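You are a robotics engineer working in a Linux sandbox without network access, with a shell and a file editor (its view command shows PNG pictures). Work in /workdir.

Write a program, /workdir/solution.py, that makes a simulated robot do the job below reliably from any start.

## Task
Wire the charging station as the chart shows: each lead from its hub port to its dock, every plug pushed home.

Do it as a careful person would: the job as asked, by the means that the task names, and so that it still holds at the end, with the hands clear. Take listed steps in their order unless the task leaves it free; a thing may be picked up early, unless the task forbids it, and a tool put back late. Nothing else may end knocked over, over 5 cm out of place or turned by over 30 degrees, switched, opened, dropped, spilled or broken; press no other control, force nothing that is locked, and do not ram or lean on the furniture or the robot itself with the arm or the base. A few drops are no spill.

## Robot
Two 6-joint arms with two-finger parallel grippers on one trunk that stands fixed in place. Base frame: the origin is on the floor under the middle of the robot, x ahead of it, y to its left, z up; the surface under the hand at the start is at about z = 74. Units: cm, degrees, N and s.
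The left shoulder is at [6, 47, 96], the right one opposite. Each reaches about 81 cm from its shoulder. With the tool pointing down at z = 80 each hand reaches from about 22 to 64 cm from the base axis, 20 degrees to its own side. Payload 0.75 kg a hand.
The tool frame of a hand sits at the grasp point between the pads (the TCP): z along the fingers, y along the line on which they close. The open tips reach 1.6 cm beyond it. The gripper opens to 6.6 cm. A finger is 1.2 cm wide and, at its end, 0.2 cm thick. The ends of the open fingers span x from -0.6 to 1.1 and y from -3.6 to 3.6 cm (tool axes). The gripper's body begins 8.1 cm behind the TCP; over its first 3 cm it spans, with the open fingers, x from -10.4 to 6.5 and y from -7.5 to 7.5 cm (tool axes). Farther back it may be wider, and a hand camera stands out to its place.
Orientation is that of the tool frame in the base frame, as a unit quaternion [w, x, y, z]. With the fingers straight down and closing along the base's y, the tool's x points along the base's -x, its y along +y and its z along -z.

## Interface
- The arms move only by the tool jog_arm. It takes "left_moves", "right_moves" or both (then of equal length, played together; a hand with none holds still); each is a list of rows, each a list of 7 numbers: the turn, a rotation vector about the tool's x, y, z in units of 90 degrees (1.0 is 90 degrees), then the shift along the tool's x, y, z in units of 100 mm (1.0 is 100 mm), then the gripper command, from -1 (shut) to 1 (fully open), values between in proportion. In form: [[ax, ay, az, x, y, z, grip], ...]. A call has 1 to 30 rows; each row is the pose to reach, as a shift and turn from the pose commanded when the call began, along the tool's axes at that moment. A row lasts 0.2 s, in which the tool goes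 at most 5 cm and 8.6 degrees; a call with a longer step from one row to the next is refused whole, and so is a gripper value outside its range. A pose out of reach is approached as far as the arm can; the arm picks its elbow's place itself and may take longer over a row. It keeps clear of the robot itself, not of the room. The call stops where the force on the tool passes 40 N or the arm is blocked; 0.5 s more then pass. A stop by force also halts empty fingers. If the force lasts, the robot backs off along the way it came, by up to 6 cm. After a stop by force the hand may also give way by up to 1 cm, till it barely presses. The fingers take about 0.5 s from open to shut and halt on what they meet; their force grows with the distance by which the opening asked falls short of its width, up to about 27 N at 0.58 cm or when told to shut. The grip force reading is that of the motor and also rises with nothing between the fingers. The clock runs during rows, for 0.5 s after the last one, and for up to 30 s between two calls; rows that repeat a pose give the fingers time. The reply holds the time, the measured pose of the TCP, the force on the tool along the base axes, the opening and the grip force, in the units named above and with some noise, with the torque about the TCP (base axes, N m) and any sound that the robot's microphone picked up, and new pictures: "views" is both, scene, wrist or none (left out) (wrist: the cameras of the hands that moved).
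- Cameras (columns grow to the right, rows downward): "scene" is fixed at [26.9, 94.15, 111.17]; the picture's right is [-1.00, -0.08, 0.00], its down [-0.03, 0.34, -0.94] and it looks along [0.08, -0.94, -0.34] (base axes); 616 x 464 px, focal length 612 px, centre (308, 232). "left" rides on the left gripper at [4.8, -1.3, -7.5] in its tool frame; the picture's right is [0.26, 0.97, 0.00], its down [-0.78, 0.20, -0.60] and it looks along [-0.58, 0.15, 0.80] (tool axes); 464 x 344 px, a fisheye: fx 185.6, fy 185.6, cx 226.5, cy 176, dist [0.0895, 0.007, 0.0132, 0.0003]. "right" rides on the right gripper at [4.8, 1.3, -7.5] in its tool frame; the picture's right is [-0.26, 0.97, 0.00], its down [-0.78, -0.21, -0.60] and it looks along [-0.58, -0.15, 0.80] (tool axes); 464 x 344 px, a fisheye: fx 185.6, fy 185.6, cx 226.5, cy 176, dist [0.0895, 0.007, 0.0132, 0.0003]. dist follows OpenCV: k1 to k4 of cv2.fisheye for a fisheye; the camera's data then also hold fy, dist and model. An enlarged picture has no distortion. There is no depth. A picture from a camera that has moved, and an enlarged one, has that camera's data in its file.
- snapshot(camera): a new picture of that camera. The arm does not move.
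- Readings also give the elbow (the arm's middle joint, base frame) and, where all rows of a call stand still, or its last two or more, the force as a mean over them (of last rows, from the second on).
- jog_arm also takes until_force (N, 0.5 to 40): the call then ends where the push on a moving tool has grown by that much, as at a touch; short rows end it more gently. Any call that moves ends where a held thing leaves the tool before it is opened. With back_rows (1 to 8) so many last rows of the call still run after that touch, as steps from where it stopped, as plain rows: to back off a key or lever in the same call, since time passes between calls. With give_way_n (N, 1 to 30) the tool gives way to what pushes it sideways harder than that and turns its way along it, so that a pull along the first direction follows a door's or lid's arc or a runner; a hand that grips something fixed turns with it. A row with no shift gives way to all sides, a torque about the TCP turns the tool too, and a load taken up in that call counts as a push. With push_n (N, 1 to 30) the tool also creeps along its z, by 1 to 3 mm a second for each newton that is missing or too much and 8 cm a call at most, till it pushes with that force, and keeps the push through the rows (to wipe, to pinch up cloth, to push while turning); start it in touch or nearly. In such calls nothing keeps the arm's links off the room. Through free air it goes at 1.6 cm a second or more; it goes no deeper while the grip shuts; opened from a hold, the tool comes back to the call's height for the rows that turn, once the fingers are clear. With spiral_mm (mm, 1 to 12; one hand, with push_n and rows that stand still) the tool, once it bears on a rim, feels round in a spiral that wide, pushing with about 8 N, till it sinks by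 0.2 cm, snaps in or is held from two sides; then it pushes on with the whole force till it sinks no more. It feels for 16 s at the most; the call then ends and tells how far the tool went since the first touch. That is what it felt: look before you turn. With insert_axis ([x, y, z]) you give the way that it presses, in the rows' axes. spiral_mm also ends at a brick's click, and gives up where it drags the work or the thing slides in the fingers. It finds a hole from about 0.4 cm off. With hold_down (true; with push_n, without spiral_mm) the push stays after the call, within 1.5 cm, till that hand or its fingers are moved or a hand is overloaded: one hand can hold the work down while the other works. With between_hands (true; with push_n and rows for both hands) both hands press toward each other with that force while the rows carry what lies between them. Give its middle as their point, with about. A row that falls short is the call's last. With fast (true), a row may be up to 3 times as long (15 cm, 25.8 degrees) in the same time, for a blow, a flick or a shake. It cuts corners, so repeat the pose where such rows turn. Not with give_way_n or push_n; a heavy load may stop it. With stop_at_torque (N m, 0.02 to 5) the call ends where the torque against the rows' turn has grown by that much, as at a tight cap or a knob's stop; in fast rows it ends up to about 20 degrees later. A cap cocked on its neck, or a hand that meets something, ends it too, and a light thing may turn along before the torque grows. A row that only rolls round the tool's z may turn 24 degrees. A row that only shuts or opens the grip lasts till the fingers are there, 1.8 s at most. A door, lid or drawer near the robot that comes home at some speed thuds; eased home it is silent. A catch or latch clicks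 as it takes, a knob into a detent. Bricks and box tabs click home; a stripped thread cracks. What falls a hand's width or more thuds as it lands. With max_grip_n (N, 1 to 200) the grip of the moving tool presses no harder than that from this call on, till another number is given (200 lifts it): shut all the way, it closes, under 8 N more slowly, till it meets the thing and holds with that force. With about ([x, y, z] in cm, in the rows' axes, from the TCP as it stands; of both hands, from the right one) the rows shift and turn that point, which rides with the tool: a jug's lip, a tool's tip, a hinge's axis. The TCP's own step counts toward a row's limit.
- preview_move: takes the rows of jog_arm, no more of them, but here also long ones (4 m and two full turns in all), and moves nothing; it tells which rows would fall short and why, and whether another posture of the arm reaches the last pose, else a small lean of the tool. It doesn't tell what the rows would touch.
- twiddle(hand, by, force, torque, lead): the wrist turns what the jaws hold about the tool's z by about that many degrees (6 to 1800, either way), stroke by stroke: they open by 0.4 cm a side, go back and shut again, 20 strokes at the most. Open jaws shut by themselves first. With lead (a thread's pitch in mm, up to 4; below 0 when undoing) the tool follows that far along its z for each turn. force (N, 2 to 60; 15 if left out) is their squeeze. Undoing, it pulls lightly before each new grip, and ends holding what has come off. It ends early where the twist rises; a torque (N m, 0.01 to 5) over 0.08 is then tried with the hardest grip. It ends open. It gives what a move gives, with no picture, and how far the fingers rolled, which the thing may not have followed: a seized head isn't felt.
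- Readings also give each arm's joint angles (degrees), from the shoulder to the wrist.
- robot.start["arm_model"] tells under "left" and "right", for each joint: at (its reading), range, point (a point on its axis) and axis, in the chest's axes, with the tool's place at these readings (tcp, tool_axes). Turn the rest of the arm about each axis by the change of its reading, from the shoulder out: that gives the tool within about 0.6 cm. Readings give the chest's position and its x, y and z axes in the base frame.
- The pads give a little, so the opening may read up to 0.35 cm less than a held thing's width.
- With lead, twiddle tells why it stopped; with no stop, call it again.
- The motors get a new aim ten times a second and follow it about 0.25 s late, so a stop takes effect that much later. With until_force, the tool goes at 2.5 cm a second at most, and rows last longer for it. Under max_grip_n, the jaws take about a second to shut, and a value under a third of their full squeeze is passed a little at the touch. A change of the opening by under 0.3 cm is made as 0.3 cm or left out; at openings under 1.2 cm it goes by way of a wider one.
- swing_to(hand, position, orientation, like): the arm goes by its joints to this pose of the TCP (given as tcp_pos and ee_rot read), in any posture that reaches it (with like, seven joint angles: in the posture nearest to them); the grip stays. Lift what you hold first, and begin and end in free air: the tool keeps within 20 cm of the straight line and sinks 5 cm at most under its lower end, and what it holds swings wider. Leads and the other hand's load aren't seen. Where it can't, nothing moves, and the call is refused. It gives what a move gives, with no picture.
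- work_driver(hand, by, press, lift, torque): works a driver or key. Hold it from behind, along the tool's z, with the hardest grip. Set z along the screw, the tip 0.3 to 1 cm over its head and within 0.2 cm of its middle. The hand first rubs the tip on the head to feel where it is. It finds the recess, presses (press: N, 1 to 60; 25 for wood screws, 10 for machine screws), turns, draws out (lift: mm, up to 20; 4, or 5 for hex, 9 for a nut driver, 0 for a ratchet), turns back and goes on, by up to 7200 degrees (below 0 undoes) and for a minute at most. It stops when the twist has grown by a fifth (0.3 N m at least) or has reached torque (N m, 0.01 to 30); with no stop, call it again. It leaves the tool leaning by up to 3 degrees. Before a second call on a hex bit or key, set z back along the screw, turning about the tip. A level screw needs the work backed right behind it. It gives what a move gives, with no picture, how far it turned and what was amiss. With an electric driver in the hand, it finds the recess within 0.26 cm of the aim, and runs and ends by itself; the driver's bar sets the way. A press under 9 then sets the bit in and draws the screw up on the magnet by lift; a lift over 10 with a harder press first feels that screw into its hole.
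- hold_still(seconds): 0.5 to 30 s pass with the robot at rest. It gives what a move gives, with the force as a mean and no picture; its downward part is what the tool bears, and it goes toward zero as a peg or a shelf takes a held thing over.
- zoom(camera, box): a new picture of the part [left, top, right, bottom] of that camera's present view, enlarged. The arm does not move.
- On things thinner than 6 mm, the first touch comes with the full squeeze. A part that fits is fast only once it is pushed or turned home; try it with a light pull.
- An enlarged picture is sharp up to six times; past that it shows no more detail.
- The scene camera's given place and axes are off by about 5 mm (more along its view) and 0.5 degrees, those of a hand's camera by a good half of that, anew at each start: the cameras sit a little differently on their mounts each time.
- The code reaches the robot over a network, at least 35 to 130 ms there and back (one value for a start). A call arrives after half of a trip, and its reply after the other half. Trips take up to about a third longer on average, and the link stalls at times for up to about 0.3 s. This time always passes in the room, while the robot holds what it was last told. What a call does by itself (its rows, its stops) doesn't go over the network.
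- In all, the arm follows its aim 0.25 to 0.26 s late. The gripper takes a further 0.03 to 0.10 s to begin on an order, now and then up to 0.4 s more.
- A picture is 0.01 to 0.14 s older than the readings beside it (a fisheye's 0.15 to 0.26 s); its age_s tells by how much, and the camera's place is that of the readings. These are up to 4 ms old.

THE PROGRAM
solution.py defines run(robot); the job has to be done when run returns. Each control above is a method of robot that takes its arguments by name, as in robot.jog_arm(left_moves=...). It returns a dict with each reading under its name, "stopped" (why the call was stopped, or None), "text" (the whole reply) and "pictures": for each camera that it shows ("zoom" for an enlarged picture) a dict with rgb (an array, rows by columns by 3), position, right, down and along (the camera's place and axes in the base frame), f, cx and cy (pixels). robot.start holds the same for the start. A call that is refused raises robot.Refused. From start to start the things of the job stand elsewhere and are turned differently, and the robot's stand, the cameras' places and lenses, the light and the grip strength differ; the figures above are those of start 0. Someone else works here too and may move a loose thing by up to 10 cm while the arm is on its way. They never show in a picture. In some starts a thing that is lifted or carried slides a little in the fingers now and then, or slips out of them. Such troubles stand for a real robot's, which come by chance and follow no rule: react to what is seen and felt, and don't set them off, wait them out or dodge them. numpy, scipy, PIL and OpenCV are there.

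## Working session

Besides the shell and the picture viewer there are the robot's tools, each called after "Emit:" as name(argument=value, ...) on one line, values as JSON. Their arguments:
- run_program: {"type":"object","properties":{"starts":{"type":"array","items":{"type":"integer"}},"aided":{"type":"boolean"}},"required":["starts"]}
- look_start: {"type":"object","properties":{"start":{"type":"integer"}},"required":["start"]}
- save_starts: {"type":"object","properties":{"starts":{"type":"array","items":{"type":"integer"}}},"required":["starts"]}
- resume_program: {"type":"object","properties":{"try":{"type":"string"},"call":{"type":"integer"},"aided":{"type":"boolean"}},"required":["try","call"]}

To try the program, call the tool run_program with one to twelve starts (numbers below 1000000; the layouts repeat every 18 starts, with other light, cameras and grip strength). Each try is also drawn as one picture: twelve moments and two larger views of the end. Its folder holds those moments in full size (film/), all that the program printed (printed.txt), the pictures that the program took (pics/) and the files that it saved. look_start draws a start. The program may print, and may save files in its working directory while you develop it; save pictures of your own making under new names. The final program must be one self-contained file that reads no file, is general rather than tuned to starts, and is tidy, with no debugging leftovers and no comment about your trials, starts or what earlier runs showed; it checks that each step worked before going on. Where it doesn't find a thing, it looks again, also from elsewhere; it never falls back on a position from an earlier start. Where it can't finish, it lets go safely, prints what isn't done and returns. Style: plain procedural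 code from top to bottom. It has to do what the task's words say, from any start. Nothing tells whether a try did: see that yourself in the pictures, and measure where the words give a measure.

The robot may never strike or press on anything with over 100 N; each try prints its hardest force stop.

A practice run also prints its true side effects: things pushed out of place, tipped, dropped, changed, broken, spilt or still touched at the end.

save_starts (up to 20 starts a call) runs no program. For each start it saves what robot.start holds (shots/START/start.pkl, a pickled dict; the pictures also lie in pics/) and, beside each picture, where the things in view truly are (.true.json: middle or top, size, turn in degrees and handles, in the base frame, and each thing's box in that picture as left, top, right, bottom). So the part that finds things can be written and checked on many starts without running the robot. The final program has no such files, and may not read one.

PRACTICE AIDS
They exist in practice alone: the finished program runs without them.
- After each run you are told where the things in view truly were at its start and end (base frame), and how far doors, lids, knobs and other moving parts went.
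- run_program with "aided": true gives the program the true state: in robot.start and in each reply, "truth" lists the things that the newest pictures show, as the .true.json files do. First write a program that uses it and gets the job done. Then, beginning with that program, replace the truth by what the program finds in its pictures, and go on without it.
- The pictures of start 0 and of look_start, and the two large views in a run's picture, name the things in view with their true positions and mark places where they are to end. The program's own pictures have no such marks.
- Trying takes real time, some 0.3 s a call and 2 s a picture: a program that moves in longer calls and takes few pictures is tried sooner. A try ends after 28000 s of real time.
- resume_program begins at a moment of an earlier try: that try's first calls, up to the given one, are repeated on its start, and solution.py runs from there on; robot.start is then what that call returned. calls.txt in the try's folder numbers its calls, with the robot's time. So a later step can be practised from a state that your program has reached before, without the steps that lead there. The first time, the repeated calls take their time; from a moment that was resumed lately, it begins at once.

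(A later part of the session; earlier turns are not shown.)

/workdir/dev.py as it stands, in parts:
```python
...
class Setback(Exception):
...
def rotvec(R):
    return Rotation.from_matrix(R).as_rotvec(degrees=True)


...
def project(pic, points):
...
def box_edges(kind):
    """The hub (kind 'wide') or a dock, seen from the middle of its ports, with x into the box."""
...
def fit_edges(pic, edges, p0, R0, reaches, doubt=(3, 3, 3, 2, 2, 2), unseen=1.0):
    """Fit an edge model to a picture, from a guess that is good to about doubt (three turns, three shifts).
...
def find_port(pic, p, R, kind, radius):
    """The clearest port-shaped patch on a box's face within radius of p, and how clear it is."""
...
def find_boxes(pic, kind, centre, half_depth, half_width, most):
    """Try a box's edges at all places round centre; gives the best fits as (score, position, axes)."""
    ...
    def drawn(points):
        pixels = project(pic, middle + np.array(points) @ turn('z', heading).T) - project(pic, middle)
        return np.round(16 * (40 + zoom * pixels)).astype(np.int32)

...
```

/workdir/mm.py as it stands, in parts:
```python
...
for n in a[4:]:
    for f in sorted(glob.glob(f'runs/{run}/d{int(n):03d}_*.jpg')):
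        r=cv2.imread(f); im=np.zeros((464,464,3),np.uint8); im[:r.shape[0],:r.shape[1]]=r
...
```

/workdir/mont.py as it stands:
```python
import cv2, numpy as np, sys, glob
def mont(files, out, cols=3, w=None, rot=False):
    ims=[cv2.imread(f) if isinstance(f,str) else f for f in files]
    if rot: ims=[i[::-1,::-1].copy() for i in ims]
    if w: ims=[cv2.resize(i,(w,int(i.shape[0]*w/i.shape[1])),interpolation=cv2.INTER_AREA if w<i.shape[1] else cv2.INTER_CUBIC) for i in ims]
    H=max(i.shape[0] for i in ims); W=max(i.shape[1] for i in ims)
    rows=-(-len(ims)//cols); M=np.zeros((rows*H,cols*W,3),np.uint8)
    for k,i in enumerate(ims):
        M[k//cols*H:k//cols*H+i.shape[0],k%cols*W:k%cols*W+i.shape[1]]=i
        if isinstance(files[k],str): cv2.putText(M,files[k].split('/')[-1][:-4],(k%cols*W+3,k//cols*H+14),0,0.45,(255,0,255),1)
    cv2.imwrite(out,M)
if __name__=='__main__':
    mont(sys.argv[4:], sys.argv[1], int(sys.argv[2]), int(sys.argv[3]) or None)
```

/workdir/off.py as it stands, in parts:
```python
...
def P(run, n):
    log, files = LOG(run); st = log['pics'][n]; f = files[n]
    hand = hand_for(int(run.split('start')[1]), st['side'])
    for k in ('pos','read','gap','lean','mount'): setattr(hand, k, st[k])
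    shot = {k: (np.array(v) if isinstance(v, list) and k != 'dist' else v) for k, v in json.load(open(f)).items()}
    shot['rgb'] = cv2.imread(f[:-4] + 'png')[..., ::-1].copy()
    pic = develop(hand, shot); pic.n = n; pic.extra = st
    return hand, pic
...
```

```bash
cd /workdir && grep -h "   grip cable" runs/033_*/notes.txt /dev/null -H | sed 's/runs.033_//; s/.notes.txt://' | cut -c1-150; python3 - <<'E'
import glob,re,collections
d=collections.defaultdict(list)
for f in glob.glob('/workdir/runs/033_*/notes.txt'):
    for l in open(f):
        m=re.match(r'   grip (\w+(?: on edge)?) .* gap (\S+) (\S+)',l)
        if m: d[m[1]].append(float(m[2]))
for k,v in d.items(): print(k,sorted(collections.Counter(v).items()))
E
```

```text
start13   grip cable 5 1.6 -0.03 down [-0.12  0.31  0.02] [-6.3  5.2 13.8] gap 0.5 6.0 239.6
start13   grip cable 5 1.6 -0.03 down [-0.21  0.31  0.01] [-7.4  6.6 20.6] gap 1.4 6.1 284.1
start13   grip cable 5 1.6 -0.03 down [-0.13  0.42  0.01] [-7.   5.8 20.9] gap 0.82 8.1 328.1
start13   grip cable 9 1.6 -0.03 down [-0.12 -0.05  0.47] [ 0.8 -0.7  0. ] gap -0.17 8.3 396.1
start13   grip cable 5 1.6 -0.03 down [ 0.03 -0.08  0.45] [ 0.2 -0.2  0.3] gap -0.17 9.5 450.0
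start13   grip cable 5 1.6 -0.03 down [-0.24  0.18  0.01] [-10.4   1.4  20.6] gap 1.09 6.6 633.0
start13   grip cable 11 1.25 -0.02 down [-0.09 -0.04 -0.06] [ 0.  -0.2  0.4] gap -0.2 14.0 951.7
start13   grip cable 10 1.25 -0.02 down [0.04 0.2  0.01] [0.1 1.3 0.1] gap -0.21 15.0 1006.1
start13   grip cable 10 1.25 -0.02 down [-0.02  0.03 -0.05] [-0.1  0.4  0.5] gap -0.19 10.5 1054.4
start13   grip cable 9 1.25 -0.02 down [ 0.02  0.09 -0.12] [-0.8 -1.7  1.9] gap -0.21 12.7 1093.8
start15   grip cable 5 1.6 -0.03 down [-0.03  0.21  0.07] [-2.4 -2.4  5.7] gap -0.16 8.7 168.7
start15   grip cable 5 1.6 -0.03 down [-0.09 -0.39  0.06] [-6.6 -7.9 17.5] gap 0.55 5.9 221.2
start15   grip cable 5 1.6 -0.03 down [-0.13 -0.51  0.06] [-6.6 -8.2 18.3] gap 0.32 7.7 263.2
start15   grip cable 5 1.6 -0.03 down [-0.19 -0.52  0.05] [-7.4 -8.  19.4] gap 0.59 4.4 289.2
start15   grip cable 5 1.6 -0.03 down [-0.11 -0.26  0.06] [-7.6 -9.1 15.2] gap 1.34 4.8 315.2
start15   grip cable 5 1.6 -0.03 down [-0.17 -0.4   0.04] [-7.8 -8.7 18. ] gap 0.11 8.5 357.2
start15   grip cable 5 1.6 -0.03 down [-0.17 -0.42 -0.  ] [-7.  -7.7 14.7] gap 0.59 7.3 407.5
start15   grip cable 5 1.6 -0.03 down [-0.14 -0.36  0.02] [-8.  -7.6 16.1] gap 0.76 5.2 448.8
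start15   grip cable 5 1.6 -0.03 down [-0.03 -0.06 -0.03] [-0.4 -0.6  3.6] gap -0.18 9.5 504.5
start16   grip cable 5 1.6 -0.03 down [ 0.   -0.26 -0.1 ] [ 0.2 -2.  -0.1] gap -0.15 5.5 502.2
start2   grip cable 5 1.6 0.27 down [ 0.02 -0.14  0.07] [-1.9  1.3  4.5] gap -0.19 8.5 197.4
start4   grip cable 5 1.05 0.58 down [ 0.08 -0.01  0.29] [ 0.   0.1 -0.3] gap -0.15 9.8 740.2
start7   grip cable 5 1.6 -0.03 down [ 0.11 -0.07 -0.1 ] [-1.1 -1.7  3.3] gap -0.18 14.9 303.5
start8   grip cable 5 1.6 -0.03 down [-0.2  -0.3   0.01] [-6.  -5.  12.7] gap 0.92 5.0 111.3
start8   grip cable 5 1.25 -0.02 down [0.1  0.04 0.49] [-1.2  1.1  4.1] gap -0.14 9.7 419.1
barrel [(-1.15, 1), (-0.07, 15), (-0.06, 20), (-0.05, 8), (-0.04, 4), (-0.03, 10), (-0.02, 3), (0.57, 1)]
wide [(-0.07, 5), (-0.06, 19), (-0.05, 33), (-0.04, 16), (-0.03, 7), (-0.02, 7), (-0.01, 1), (0.12, 1), (0.28, 1), (0.96, 1)]
slim [(-0.07, 3), (-0.06, 3), (-0.05, 11), (-0.04, 4), (-0.03, 2), (-0.01, 1), (0.23, 1), (0.43, 2), (0.47, 1), (0.48, 1), (0.54, 1), (0.57, 1), (0.58, 1), (0.68, 1), (0.74, 1)]
cable [(-0.21, 2), (-0.2, 1), (-0.19, 2), (-0.18, 2), (-0.17, 2), (-0.16, 1), (-0.15, 2), (-0.14, 1), (0.11, 1), (0.32, 1), (0.5, 1), (0.55, 1), (0.59, 2), (0.76, 1), (0.82, 1), (0.92, 1), (1.09, 1), (1.34, 1), (1.4, 1)]
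```

```bash
cd /workdir && grep -H -B3 "   grip \(slim\|wide\|barrel\).* gap \(0\.[1-9]\|-1\)" runs/033_*/notes.txt | sed 's/runs.033_//; s/.notes.txt[:-]//' | cut -c1-150; python3 - <<'E'
import glob,re,collections
import numpy as np
v=[]
for f in glob.glob('/workdir/runs/033_*/notes.txt'):
    for l in open(f):
        m=re.match(r'   grip (\w+(?: on edge)?) .* down \[(.*?)\] \[(.*?)\] gap (\S+) (\S+)',l)
        if m: v.append((float(m[3].split()[2]),float(m[4]),float(m[2].split()[2])))
v=np.array(v)
for lo,hi in ((-9,2),(2,5),(5,8),(8,11),(11,14),(14,30)):
    s=v[(v[:,0]>=lo)&(v[:,0]<hi)]; print(lo,hi,len(s),(s[:,1]>0.1).sum(),np.percentile(s[:,2],[10,50,90]).round(2))
E
```

```text
start11   hemmed 0.0 0.0
start11      low 0.8 [ 0.08 -0.25  0.81] [ 0.1 -0.6  1.8]
start11      low 0.4 [ 0.09 -0.22  0.73] [-1.3  0.1  8.5]
start11   grip barrel 2.3 1.05 0.03 down [ 0.05 -0.33  0.76] [-1.4  1.5 -0.2] gap -1.15 14.5 517.7
--
start13      low 0.8 [-0.    0.04  0.78] [ 0.8 -0.7  2.2]
start13      low 0.4 [-0.    0.04  0.37] [ 0.3 -0.7  1.8]
start13      low 0 [-0.   -0.02  0.04] [-1.2  0.9  8.7]
start13   grip slim 1.7 1.6 -0.03 down [-0.04  0.49  0.03] [-5.1  5.1 19.6] gap 0.54 6.4 220.7
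--
start13      low 0.8 [0.01 0.05 0.79] [ 0.3 -0.2  1.9]
start13      low 0.4 [-0.02  0.02  0.41] [ 0.5 -0.3  1.6]
start13      low 0 [-0.08  0.02  0.05] [-2.3  1.7  7.5]
start13   grip slim 1.7 1.6 -0.03 down [-0.13  0.51  0.03] [-4.8  5.8 19.4] gap 0.57 6.2 265.3
--
start13      low 0.8 [-0.07  0.08  0.68] [ 0.5 -1.2  2. ]
start13      low 0.4 [0.   0.14 0.35] [-0.6  0.7  1.6]
start13      low 0 [0.03 0.03 0.03] [-2.9  1.9  5.5]
start13   grip slim 1.7 1.6 -0.03 down [-0.01  0.38 -0.02] [-6.3  8.  15.9] gap 0.74 5.7 309.3
--
start13      low 0.8 [-0.13  0.13  0.7 ] [-1.2  1.7  1.5]
start13      low 0.4 [ 0.04 -0.11  0.38] [-0.2  0.5  1.6]
start13      low 0 [-0.02 -0.06  0.05] [0.  1.4 6.4]
start13   grip wide 1.7 1.6 -0.03 down [-0.15  0.13  0.04] [-4.   3.  13.9] gap 0.96 4.7 434.6
--
start13      low 0.8 [ 0.11 -0.11  0.85] [ 0.8 -0.8  1.7]
start13      low 0.4 [-0.03  0.01  0.34] [-0.2 -0.3  0.3]
start13      low 0 [ 0.06 -0.11  0.03] [0.5 0.8 1.8]
start13   grip barrel 1.7 1.6 -0.03 down [-0.24  0.06  0.  ] [-2.9 -1.4 13.9] gap 0.57 4.7 615.7
--
start13      low 0.8 [ 0.2  -0.02  0.89] [-1.3 -2.7  2.7]
start13      low 0.4 [0.28 0.   0.74] [-0.1 -1.8  3. ]
start13      low 0 [0.18 0.03 0.26] [-0.7 -3.3  5.4]
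start13   grip slim 1.7 1.6 -0.03 down [0.03 0.21 0.16] [-0.8 -2.2  4.6] gap 0.23 4.4 987.7
--
start15      low 0.8 [-0.    0.07  0.88] [-1.7 -1.9  1.1]
start15      low 0.4 [0.06 0.04 0.37] [-0.6  0.7  0.3]
start15      low 0 [0.08 0.12 0.16] [-2.7 -0.1  5. ]
start15   grip slim 1.7 1.6 -0.03 down [-0.13 -0.39  0.09] [-6.4 -8.  14.5] gap 0.43 5.1 155.0
--
start15      low 0.8 [-0.05 -0.15  0.7 ] [-0.4 -1.3  1.3]
start15      low 0.4 [0.02 0.09 0.49] [-0.5 -1.3  1. ]
start15      low 0 [ 0.1  -0.01  0.11] [-3.4 -1.7  3.9]
start15   grip slim 1.7 1.6 -0.03 down [ 0.1  -0.31  0.07] [-7.  -8.2 14.6] gap 0.43 6.0 204.3
--
start15      low 0.8 [-0.07  0.17  0.83] [-0.6 -1.7  0.5]
start15      low 0.4 [0.04 0.23 0.48] [0.5 1.2 1.5]
start15      low 0 [0.05 0.07 0.14] [-0.8 -0.8  8. ]
start15   grip slim 1.7 1.6 -0.03 down [-0.03 -0.39  0.09] [-6.  -6.3 17. ] gap 0.58 6.7 246.1
--
start15      low 0.8 [-0.14 -0.2   0.69] [-1. -1.  1.]
start15      low 0.4 [0.06 0.17 0.48] [-1.1 -0.8  0.8]
start15      low 0 [0.07 0.08 0.14] [-3.1 -3.9  5.9]
start15   grip slim 1.7 1.6 -0.03 down [-0.   -0.22  0.11] [-7.  -7.8 14.1] gap 0.48 5.1 339.4
--
start15      low 0.8 [-0.02  0.05  0.78] [ 0.  -1.2  1.9]
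start15      low 0.4 [0.   0.07 0.42] [-1.8 -1.4  2. ]
start15      low 0 [0.03 0.11 0.11] [-2.5 -0.3  8.6]
start15   grip slim 1.7 1.6 -0.03 down [-0.1  -0.37  0.07] [-7.  -6.2 14.4] gap 0.47 7.4 390.4
--
start15      low 0.8 [0.11 0.04 0.87] [-1.1 -0.9 -0.1]
start15      low 0.4 [0.03 0.25 0.45] [0.3 0.5 0.3]
start15      low 0 [-0.01  0.06  0.13] [-3.1 -2.8 11.5]
start15   grip slim 1.7 1.6 -0.03 down [-0.18 -0.36  0.09] [-7.2 -6.1 19.9] gap 0.68 6.1 432.0
--
start16      low 0.8 [ 0.04 -0.18  1.07] [-0.6  1.8  1.7]
start16      low 0.4 [-0.02  0.07  0.2 ] [-2.4  4.9  2.7]
start16      low 0 [-0.01  0.05  0.2 ] [-2.7  2.7  5.4]
start16   grip wide 1.7 1.6 -0.03 down [-0.1   0.2   0.13] [-4.1  5.  13. ] gap 0.12 5.4 488.6
--
start8      low 0.8 [0.09 0.1  0.9 ] [-0.3  0.   0.2]
start8      low 0.4 [-0.06 -0.    0.26] [-1.5 -2.2  0. ]
start8      low 0 [-0.02  0.09  0.04] [-0.1  0.2  4.5]
start8   grip wide 1.7 1.6 -0.03 down [-0.25 -0.42 -0.  ] [-5.8 -4.7 12.3] gap 0.28 5.0 93.8
-9 2 71 0 [-0.06  0.08  0.29]
2 5 63 1 [-0.02  0.08  0.16]
5 8 27 0 [0.04 0.08 0.16]
8 11 20 0 [0.01 0.08 0.13]
11 14 10 6 [-0.    0.02  0.1 ]
14 30 21 19 [0.   0.04 0.09]
```

```bash
cd /workdir && grep -n "yellow lead in its dock 0" -A16 runs/033_start13/notes.txt | cut -c1-170; ls runs/033_start13/d1[5-9]* | tr '\n' ' ' | sed 's/runs.033_start13.//g' | cut -c1-900; echo; head -22 runs/033_start4/notes.txt | cut -c1-150; grep -n -B8 -A3 SETBACK runs/033_start11/notes.txt | cut -c1-250;  grep -n -B14 -A3 SETBACK runs/033_start16/notes.txt | cut -c1-200
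```

```text
595:JOB the yellow lead in its dock 0 t=824.2 real=1533 cpu=96
596-   [pic 127 plug]
597-spots yellow [([40.0, -24.0], -48, [0.55, 0.59])]
598-   fits 0.83 [('barrel', 6.7, 0.9), ('wide', 1.5, 0.22)] (array([ 41.68, -26.53,  74.12]), array([-43.,   0.,  -2.]))
599-   [pic 131 plug]
600-route right 25 barrel [ 41.7 -26.5  74.1] -43 False
601-   clearance 1.7 0
602-   fits 0.84 [('barrel', 7.7, 1.0), ('wide', 2.8, 0.36)] (array([ 41.84, -26.5 ,  74.4 ]), array([-43.,  -1.,  -1.]))
603-   [pic 132 near]
604-   hemmed 0.21 0.0
605-      low 0.8 [ 0.2  -0.16  0.85] [-1.  -3.6  3.2]
606-      low 0.4 [0.28 0.03 0.57] [ 1.3 -2.2  3.6]
607-      low 0 [-0.08  0.2   0.16] [ 0.2 -2.1  8.9]
608-   grip barrel 2.3 1.05 0.01 down [-0.28  0.07  0.16] [-0.8 -1.6  3. ] gap -0.03 6.8 860.2
609-   >> 863.0 ['heard: pop']
610-   held [-1.93 -0.04  2.16] [-0.8 26.1 -0.3] 3.1 0.62 1.04 32.9 1
611-      low 0.8 [0.15 0.3  1.06] [-0.3 -1.2  1. ]
d150_leads.jpg d151_plug.jpg d152_near.jpg d153_near.jpg d154_near.jpg d155_leads.jpg d156_leads.jpg d157_plug.jpg d158_near.jpg d159_near.jpg d160_leads.jpg d161_leads.jpg d162_plug.jpg d163_near.jpg d164_near.jpg d165_near.jpg d166_leads.jpg d167_leads.jpg d168_plug.jpg d169_near.jpg d170_held.jpg d171_port.jpg d172_port.jpg d173_leads.jpg d174_leads.jpg d175_plug.jpg d176_near.jpg d177_held.jpg d178_port.jpg d179_port.jpg d180_inspect.jpg d181_inspect.jpg d182_inspect.jpg d183_inspect.jpg d184_inspect.jpg d185_inspect.jpg d186_inspect.jpg d187_inspect.jpg 

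mount left [-0.16 -0.16  0.26] 1.0
mount right [-0.    0.03 -0.04] 1.0
study left wide [50.08  7.01 75.82] [ 3.5  1.2 -0. ] 0.98 9.7
study right wide [48.75  5.38 75.76] [ 4.6  2.5 -2.7] 0.99 15.3
study left barrel [49.53 26.1  76.03] [ 2.5  2.  -0.6] 0.92 8.1
study left slim [49.17 39.78 76.01] [-1.1  2.6 -0.1] 0.55 10.2
study left slim [48.85 39.5  76.22] [-1.4  2.2 -0.2] 0.55 10.1
study left slim [48.99 39.78 76.25] [-1.3  2.3 -0.3] 0.5 10.5
study left slim [48.87 39.52 76.26] [-1.4  2.2 -0.1] 0.55 9.9
study left slim [49.36 38.1  75.93] [0.5 0.9 0.8] 0.51 0.2
study left barrel [48.63 37.82 74.56] [ 4.1 -6.1  8.4] 0.46 1.2
study right barrel [ 48.8  -13.98  75.93] [ 4.6  1.4 -4.5] 0.98 4.3
study right slim [ 49.51 -29.21  76.6 ] [ 1.  -0.2  0.3] 0.55 10.2
study right slim [ 49.54 -29.14  76.79] [ 1.7 -1.1  0.9] 0.77 11.7
study left slim [48.64 39.87 76.01] [ 0.9  4.8 -1.3] 0.53 10.3
study left slim [48.29 39.69 76.01] [ 0.4  4.3 -1.5] 0.48 9.8
study left slim [48.64 39.92 75.97] [-0.4  4.2 -1.5] 0.58 9.8
study left slim [48.33 39.71 75.98] [ 0.7  4.3 -1.4] 0.54 9.8
study left slim [48.67 39.92 75.95] [ 1.   4.7 -1.3] 0.52 10.0
study left slim [48.32 39.67 75.99] [ 0.6  4.3 -1.5] 0.55 9.6
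study left slim [48.68 39.89 75.96] [ 1.   4.7 -1.2] 0.52 10.1
study left slim [48.3  39.69 76.01] [ 0.6  4.3 -1.4] 0.54 9.9
15-spots yellow [([44.0, -22.0], 0, [0.63, 0.56]), ([44.0, -7.0], 6, [0.57, 0.45])]
16-spots orange [([37.0, 11.0], 12, [0.61, 0.5]), ([37.0, -1.0], 12, [0.63, 0.6])]
17-spots orange [([37.0, 11.0], 12, [0.61, 0.49]), ([38.0, -1.0], 12, [0.59, 0.56]), ([24.0, -3.0], -180, [0.49, 0.58])]
18-spots green [([40.0, 6.0], 24, [0.74, 0.7]), ([39.0, 10.0], 30, [0.78, 0.75]), ([34.0, 20.0], 24, [0.59, 0.72])]
19-spots yellow [([44.0, -7.0], 6, [0.56, 0.4]), ([44.0, -22.0], 0, [0.56, 0.49]), ([34.0, -23.0], 0, [0.49, 0.55])]
20-spots red [([36.0, 27.0], -12, [0.77, 0.55]), ([39.0, 42.0], -12, [0.67, 0.74])]
21-JOB the orange lead in its dock 0 t=68.5 real=148 cpu=26
22-   short right hand would fall short: row 26, 27, 28 (row 26: joint 6 at its end (1 is at the shoulder); short by 0.3 cm and 60.0 degrees; another posture of the arm reaches the last pose) [24.7 -2.9 84.3]
23:SETBACK the arm cannot reach there
24-spots orange [([37.0, 11.0], 12, [0.62, 0.49]), ([38.0, -1.0], 12, [0.58, 0.55])]
25-spots green [([39.0, 10.0], 30, [0.78, 0.74]), ([40.0, 6.0], 24, [0.73, 0.7]), ([34.0, 20.0], 24, [0.6, 0.73])]
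26-spots yellow [([44.0, -22.0], 0, [0.62, 0.52])]
--
348-   clearance 13.1 0
349-   fits 0.85 [('barrel', 9.0, 0.75), ('wide', 3.0, 0.22), ('wide on edge', 7.5, 0.61), ('barrel', 8.9, 0.74), ('wide', 1.6, 0.1), ('barrel', 2.3, 0.18), ('wide', 1.3, 0.12)] (array([36.8,  8.2, 74.8]), array([14., -2.,  1.]))
350-   [pic 90 near]
351-   hemmed 0.0 0.0
352-      low 0.8 [ 0.08 -0.25  0.81] [ 0.1 -0.6  1.8]
353-      low 0.4 [ 0.09 -0.22  0.73] [-1.3  0.1  8.5]
354-   grip barrel 2.3 1.05 0.03 down [ 0.05 -0.33  0.76] [-1.4  1.5 -0.2] gap -1.15 14.5 517.7
355-   [pic 91 near]
356:SETBACK the plug is no longer where it was seen
357-spots yellow [([36.0, 3.0], -12, [0.62, 0.56]), ([35.0, 6.0], -6, [0.58, 0.51])]
358-spots red [([33.0, 54.0], 12, [0.68, 0.57]), ([38.0, 47.0], -54, [0.64, 0.71])]
359-JOB the yellow lead in its dock 2 t=526.8 real=1035 cpu=95
349-   [pic 88 near]
350-      cable 5 [35.5 -0.7 73.7] 36 1.0 0.0 -0.03 2.1 30 6.2 17.2
351-      cable 6 [34.7 -1.3 73.7] 36 1.0 0.0 -0.03 2.1 25 7.6 17.5
352-      cable 7 [34.  -1.9 73.7] 42 1.0 0.0 -0.03 2.1 20 6.3 17.4
353-      cable 8 [33.3 -2.6 73.7] 45 1.0 0.0 -0.03 2.1 15 6.7 17.5
354-      cable 9 [32.6 -3.4 73.7] 48 1.0 0.0 -0.03 2.1 10 7.3 17.6
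355-      cable 10 [32.  -4.2 73.7] 51 1.0 0.0 -0.03 2.1 5 8.2 17.7
356-      cable 11 [31.4 -4.9 73.7] 51 1.0 0.0 -0.03 2.1 5 6.7 18.4
357-      cable 12 [30.8 -5.8 73.7] 54 0.2 0.0 -0.03 2.1 0 7.9 18.5
358-   [pic 88 near]
359-      low 0.8 [ 0.13 -0.16  0.89] [0.1 0.1 0.9]
360-      low 0.4 [-0.15  0.25  0.14] [-1.   3.6  0.5]
361-      low 0 [-0.1  -0.14  0.07] [-2.5  5.   1. ]
362-   grip cable 5 1.6 -0.03 down [ 0.   -0.26 -0.1 ] [ 0.2 -2.  -0.1] gap -0.15 5.5 502.2
363:SETBACK the plug is not in the fingers
364-spots yellow [([38.0, 1.0], 36, [0.72, 0.55]), ([48.0, -32.0], -42, [0.69, 0.67])]
365-JOB the yellow lead in hub port 3 2 t=512.1 real=965 cpu=68
366-   fits 0.93 [('wide', 13.2, 0.98), ('barrel', 4.5, 0.35)] (array([39.22,  1.91, 74.05]), array([36., -1.,  1.]))
--
402-   clearance 3.6 0
403-   fits 0.86 [('barrel', 7.5, 1.0), ('wide', 4.2, 0.57)] (array([ 48.69, -31.71,  74.59]), array([-50.,   0.,   0.]))
404-   [pic 99 near]
405-   hemmed 0.64 0.05
406-   fits 0.88 [('barrel', 6.8, 1.0), ('wide', 1.7, 0.25)] (array([ 48.87, -32.  ,  74.25]), array([-50.,   1.,   0.]))
407-   [pic 100 near]
408-      cable 5 [ 45.9 -28.3  74.3] -56 0.24 0.76 0.14 2.1 25 20.0 5.4
409-      cable 6 [ 45.2 -27.5  74.3] -47 0.0 1.0 -0.01 2.1 25 17.6 6.5
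410-      cable 7 [ 44.5 -26.8  74.3] -47 0.0 1.0 0.01 2.1 25 17.9 7.2
411-      cable 8 [ 43.8 -26.1  74.3] -47 0.13 0.87 0.07 2.1 25 18.1 7.9
412-      cable 9 [ 43.1 -25.3  74.3] -47 0.02 0.98 0.04 2.1 25 18.3 8.6
413-      cable 10 [ 42.5 -24.6  74.3] -50 0.0 1.0 0.03 2.1 25 19.5 9.1
414-      cable 11 [ 41.9 -23.8  74.3] -50 0.0 1.0 0.0 2.1 25 19.8 9.7
415-      cable 12 [ 41.2 -23.   74.3] -50 0.0 1.0 -0.03 2.1 25 20.1 10.4
416:SETBACK the lead is too hemmed in to be taken
417-spots yellow [([47.0, -31.0], -48, [0.67, 0.68]), ([40.0, -5.0], -138, [0.47, 0.58])]
418-JOB the yellow lead in its dock 1 t=567.0 real=1074 cpu=77
419-   fits 0.85 [('barrel', 12.4, 1.0), ('wide', 3.4, 0.28)] (array([ 48.72, -31.8 ,  74.41]), array([-50.,  -1.,   1.]))
```

```bash
cd /workdir && cat > mm2.py <<'E'
import sys,glob,cv2,numpy as np
from mont import mont
a=sys.argv; cols=int(a[1]); w=int(a[2]); ims=[]
for n in a[3:]:
    if 'start' in n: run=n; continue
    for f in sorted(glob.glob(f'runs/{run}/d{int(n):03d}_*.jpg')):
        r=cv2.imread(f); im=np.zeros((464,464,3),np.uint8); im[:r.shape[0],:r.shape[1]]=r
        cv2.putText(im,f.split('start')[1][:-4],(4,456),0,.7,(255,0,255),2); ims.append(im)
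mont(ims,'v/a.png',cols,w)
E
python3 mm2.py 4 370 033_start13 126 127 130 131 132 133 033_start16 99 100 033_start11 90 91 033_start4 8 9 10 11 19 20;  sed -n 419,440p runs/033_start16/notes.txt | cut -c1-150
```

```text
   fits 0.85 [('barrel', 12.4, 1.0), ('wide', 3.4, 0.28)] (array([ 48.72, -31.8 ,  74.41]), array([-50.,  -1.,   1.]))
   [pic 103 plug]
route right 25 barrel [ 48.7 -31.8  74.4] -50 False
   clearance 3.6 1
   fits 0.85 [('barrel', 7.7, 1.0), ('wide', 4.3, 0.57)] (array([ 48.7 , -31.71,  74.58]), array([-50.,  -0.,   0.]))
   [pic 104 near]
   hemmed 0.57 0.02
      low 0.8 [ 0.02 -0.07  0.77] [1.4 0.6 1.4]
      low 0.4 [-0.03 -0.09  0.37] [ 0.4 -0.3  2.5]
      low 0 [-0.04 -0.09  0.07] [-2.3 -1.1  4. ]
   grip barrel 1.1 1.05 0.19 down [-0.01 -0.07  0.06] [-3.8 -2.4  7.3] gap -0.03 6.9 579.9
   held [-0.72  0.04  1.78] [-0.5 25.  -0.1] 6.5 1.0 1.05 29.9 1
      low 0.8 [ 0.07 -0.    0.7 ] [0.6 0.  1.6]
      low 0.4 [-0.02 -0.13  0.21] [-2.8 -4.6  1.7]
      low 0 [-0.02 -0.14  0.16] [-3.8 -7.   6.3]
   put [39.5  5.4 74.5] [-0.07 -0.12  0.25] [ 1.   2.1 -0.5]
spots yellow [([38.0, 5.0], 6, [0.67, 0.63])]
JOB the yellow lead in its dock 2 t=602.3 real=1160 cpu=79
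   fits 0.96 [('barrel', 11.8, 1.0), ('wide', 3.8, 0.32)] (array([39.26,  4.86, 74.3 ]), array([2., 1., 1.]))
   [pic 108 plug]
route left 30 barrel [39.3  4.9 74.3] 2 True
   clearance 16.2 0
```

View /workdir/v/a.png

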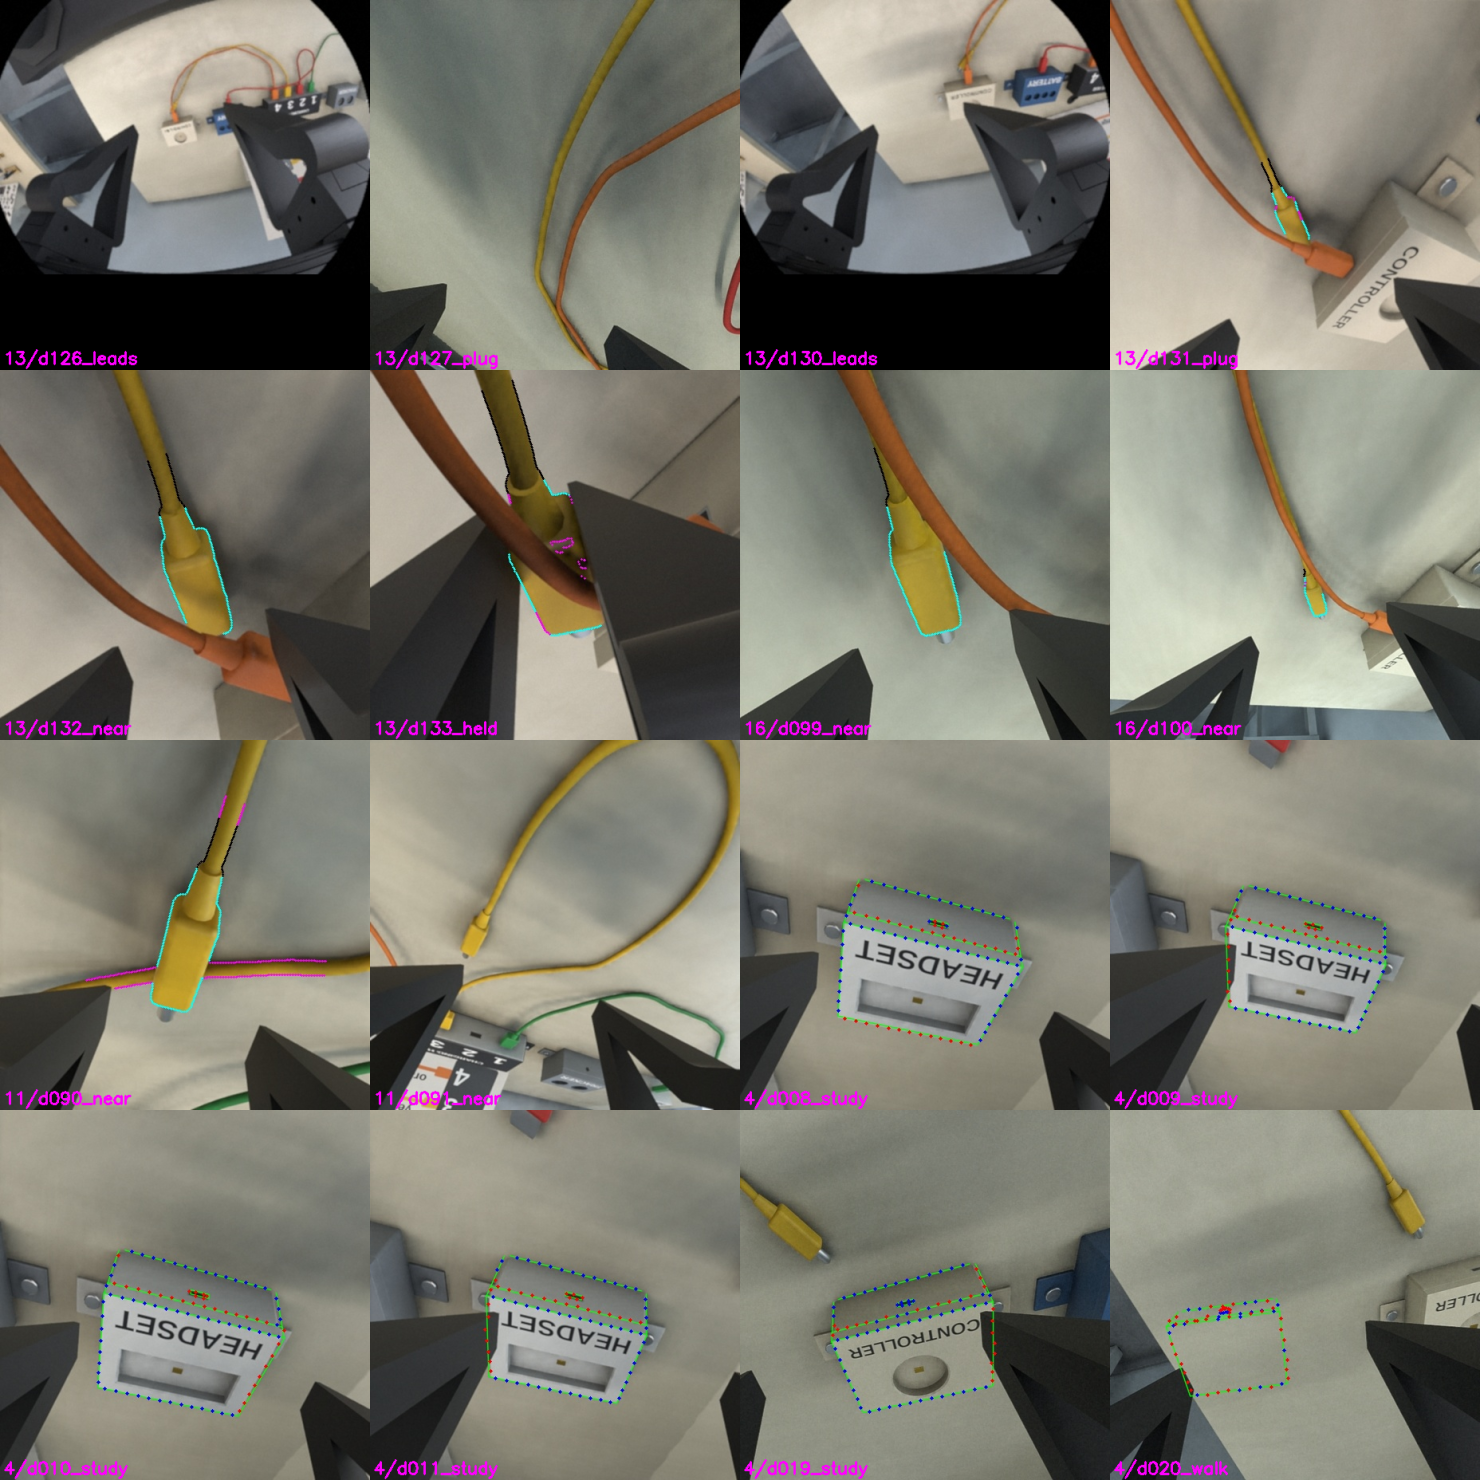

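```bash
cd /workdir && cat > t_st.py <<'E'
from off import *
import dev
dev.note=lambda *a: None
ims=[]
for run,n in (('033_start4',8),('033_start4',9),('033_start4',18),('030_start12',14)):
    hand,pic=P(run,n)
    c=np.array([49,39.7,76.4]) if n<15 and 'start4' in run else np.array([49.5,-29.2,76.4]) if 'start4' in run else np.array([54.3,-29.2,76.4])
    fits=find_boxes(pic,'slim',c,3.5,3.5,4)
    print(run,n,[(round(s,2),p.round(2),rotvec(R).round(1)) for s,p,R in fits])
    s,p,R=fits[0]
    fit_edges(pic,box_edges('slim'),p,R,(2,))
    q=project(pic,p).astype(int); im=pic.drawn[max(q[1]-70,0):q[1]+70,q[0]-70:q[0]+70]; ims.append(cv2.resize(im,(464,464)))
    im=pic.raw[max(q[1]-70,0):q[1]+70,q[0]-70:q[0]+70,::-1].astype(np.uint8); ims.append(cv2.resize(im,(464,464)))
    for reaches in ((5,3,2),(3,2),(6,4,3,2)):
        spot,clear=find_port(pic,p,R,'slim',0.6)
        p2,R2,s2=fit_edges(pic,box_edges('slim'),spot,R,reaches); print('   ',(spot-p).round(2),round(clear,1),round(s2,2),p2.round(2),rotvec(R2).round(1))
mont(ims,'v/a.png',4,370)
E
python3 t_st.py; grep -h "^study" runs/033_*/notes.txt runs/030_*/notes.txt | awk '{print $3, $(NF-1), $NF}' | sort | awk '{a[$1]=a[$1]" "$2} END{for(k in a) print k, a[k]}'
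```

```text
033_start4 8 [(0.55, array([49.17, 39.78, 76.01]), array([-1.1,  2.6, -0.1])), (0.55, array([49.17, 39.78, 76.01]), array([-1.1,  2.6, -0.1])), (0.51, array([49.05, 39.82, 76.22]), array([-1.3,  2.2, -0.2])), (0.4, array([50.27, 41.15, 75.22]), array([-2.6,  4. , -1.8]))]
    [ 0.   -0.03  0.1 ] 10.2 0.55 [49.17 39.78 76.01] [-1.1  2.6 -0.1]
    [ 0.   -0.03  0.1 ] 10.2 0.8 [49.27 39.77 75.92] [-1.1  1.3 -0.1]
    [ 0.   -0.03  0.1 ] 10.2 0.55 [49.16 39.78 76.01] [-1.2  2.6 -0.2]
033_start4 9 [(0.57, array([49.39, 40.87, 76.22]), array([-3.3,  7.4, -2.6])), (0.55, array([48.85, 39.5 , 76.22]), array([-1.4,  2.2, -0.2])), (0.55, array([48.85, 39.5 , 76.22]), array([-1.4,  2.2, -0.2])), (0.55, array([48.85, 39.5 , 76.22]), array([-1.4,  2.2, -0.2]))]
    [0.05 0.51 0.23] 1.3 0.53 [49.23 41.18 76.44] [-3.7  8.2 -3.1]
    [0.05 0.51 0.23] 1.3 0.51 [49.44 41.21 76.18] [-2.7  7.6 -1.5]
    [0.05 0.51 0.23] 1.3 0.51 [49.22 41.17 76.41] [-3.9  7.8 -3.1]
033_start4 18 [(0.55, array([ 49.51, -29.2 ,  76.6 ]), array([ 1. , -0.2,  0.3])), (0.55, array([ 49.51, -29.2 ,  76.6 ]), array([ 1. , -0.2,  0.3])), (0.55, array([ 49.51, -29.2 ,  76.6 ]), array([ 1. , -0.2,  0.3])), (0.44, array([ 50.5 , -30.63,  75.91]), array([2.4, 0.9, 1.1]))]
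    [-0.  -0.   0.1] 10.2 0.55 [ 49.51 -29.21  76.6 ] [ 1.  -0.2  0.3]
    [-0.  -0.   0.1] 10.2 0.82 [ 49.61 -29.21  76.53] [ 1.2 -1.7  0.5]
    [-0.  -0.   0.1] 10.2 0.55 [ 49.51 -29.21  76.6 ] [ 1.  -0.2  0.3]
030_start12 14 [(0.6, array([ 54.28, -29.11,  76.78]), array([-1.5,  1.5, -0.3])), (0.6, array([ 54.28, -29.11,  76.78]), array([-1.5,  1.5, -0.3])), (0.6, array([ 54.28, -29.11,  76.78]), array([-1.5,  1.5, -0.3])), (0.36, array([ 55.77, -30.29,  74.68]), array([ 2.4, -0. ,  6.5]))]
    [0.   0.   0.07] 12.0 0.59 [ 54.28 -29.11  76.78] [-1.5  1.5 -0.3]
    [0.   0.   0.07] 12.0 0.84 [ 54.37 -29.12  76.7 ] [-1.6  0.4 -0.2]
    [0.   0.   0.07] 12.0 0.6 [ 54.28 -29.11  76.77] [-1.5  1.5 -0.3]
barrel  0.35 0.46 0.46 0.8 0.83 0.84 0.85 0.86 0.89 0.89 0.9 0.91 0.91 0.92 0.92 0.92 0.93 0.95 0.95 0.95 0.95 0.96 0.96 0.96 0.96 0.96 0.96 0.96 0.96 0.97 0.97 0.97 0.97 0.97 0.98 0.98 0.98 0.98 0.98 0.98 0.98 0.98 0.98 0.98 0.98 0.98 0.99 0.99 0.99 0.99 0.99 1.0 1.0
slim  0.37 0.47 0.48 0.5 0.51 0.52 0.52 0.52 0.53 0.54 0.54 0.54 0.54 0.55 0.55 0.55 0.55 0.55 0.55 0.55 0.55 0.58 0.58 0.59 0.6 0.61 0.63 0.68 0.69 0.71 0.76 0.76 0.77 0.77 0.77 0.79 0.8 0.8 0.81 0.82 0.82 0.83 0.83 0.84 0.84 0.84 0.84 0.85 0.85 0.85 0.85 0.85 0.85 0.85 0.86 0.86 0.86 0.86 0.87 0.87 0.87 0.87 0.88 0.88 0.89 0.9 0.93 0.93 0.95 0.96 0.97 0.98 0.98 0.99 0.99
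wide  0.41 0.44 0.47 0.48 0.49 0.51 0.66 0.69 0.91 0.92 0.93 0.94 0.95 0.95 0.95 0.96 0.97 0.97 0.97 0.97 0.97 0.98 0.98 0.98 0.98 0.98 0.98 0.98 0.98 0.98 0.98 0.98 0.98 0.98 0.98 0.98 0.98 0.98 0.98 0.98 0.99 0.99 0.99 0.99 0.99 0.99 0.99 0.99 0.99 1.0 1.0
```

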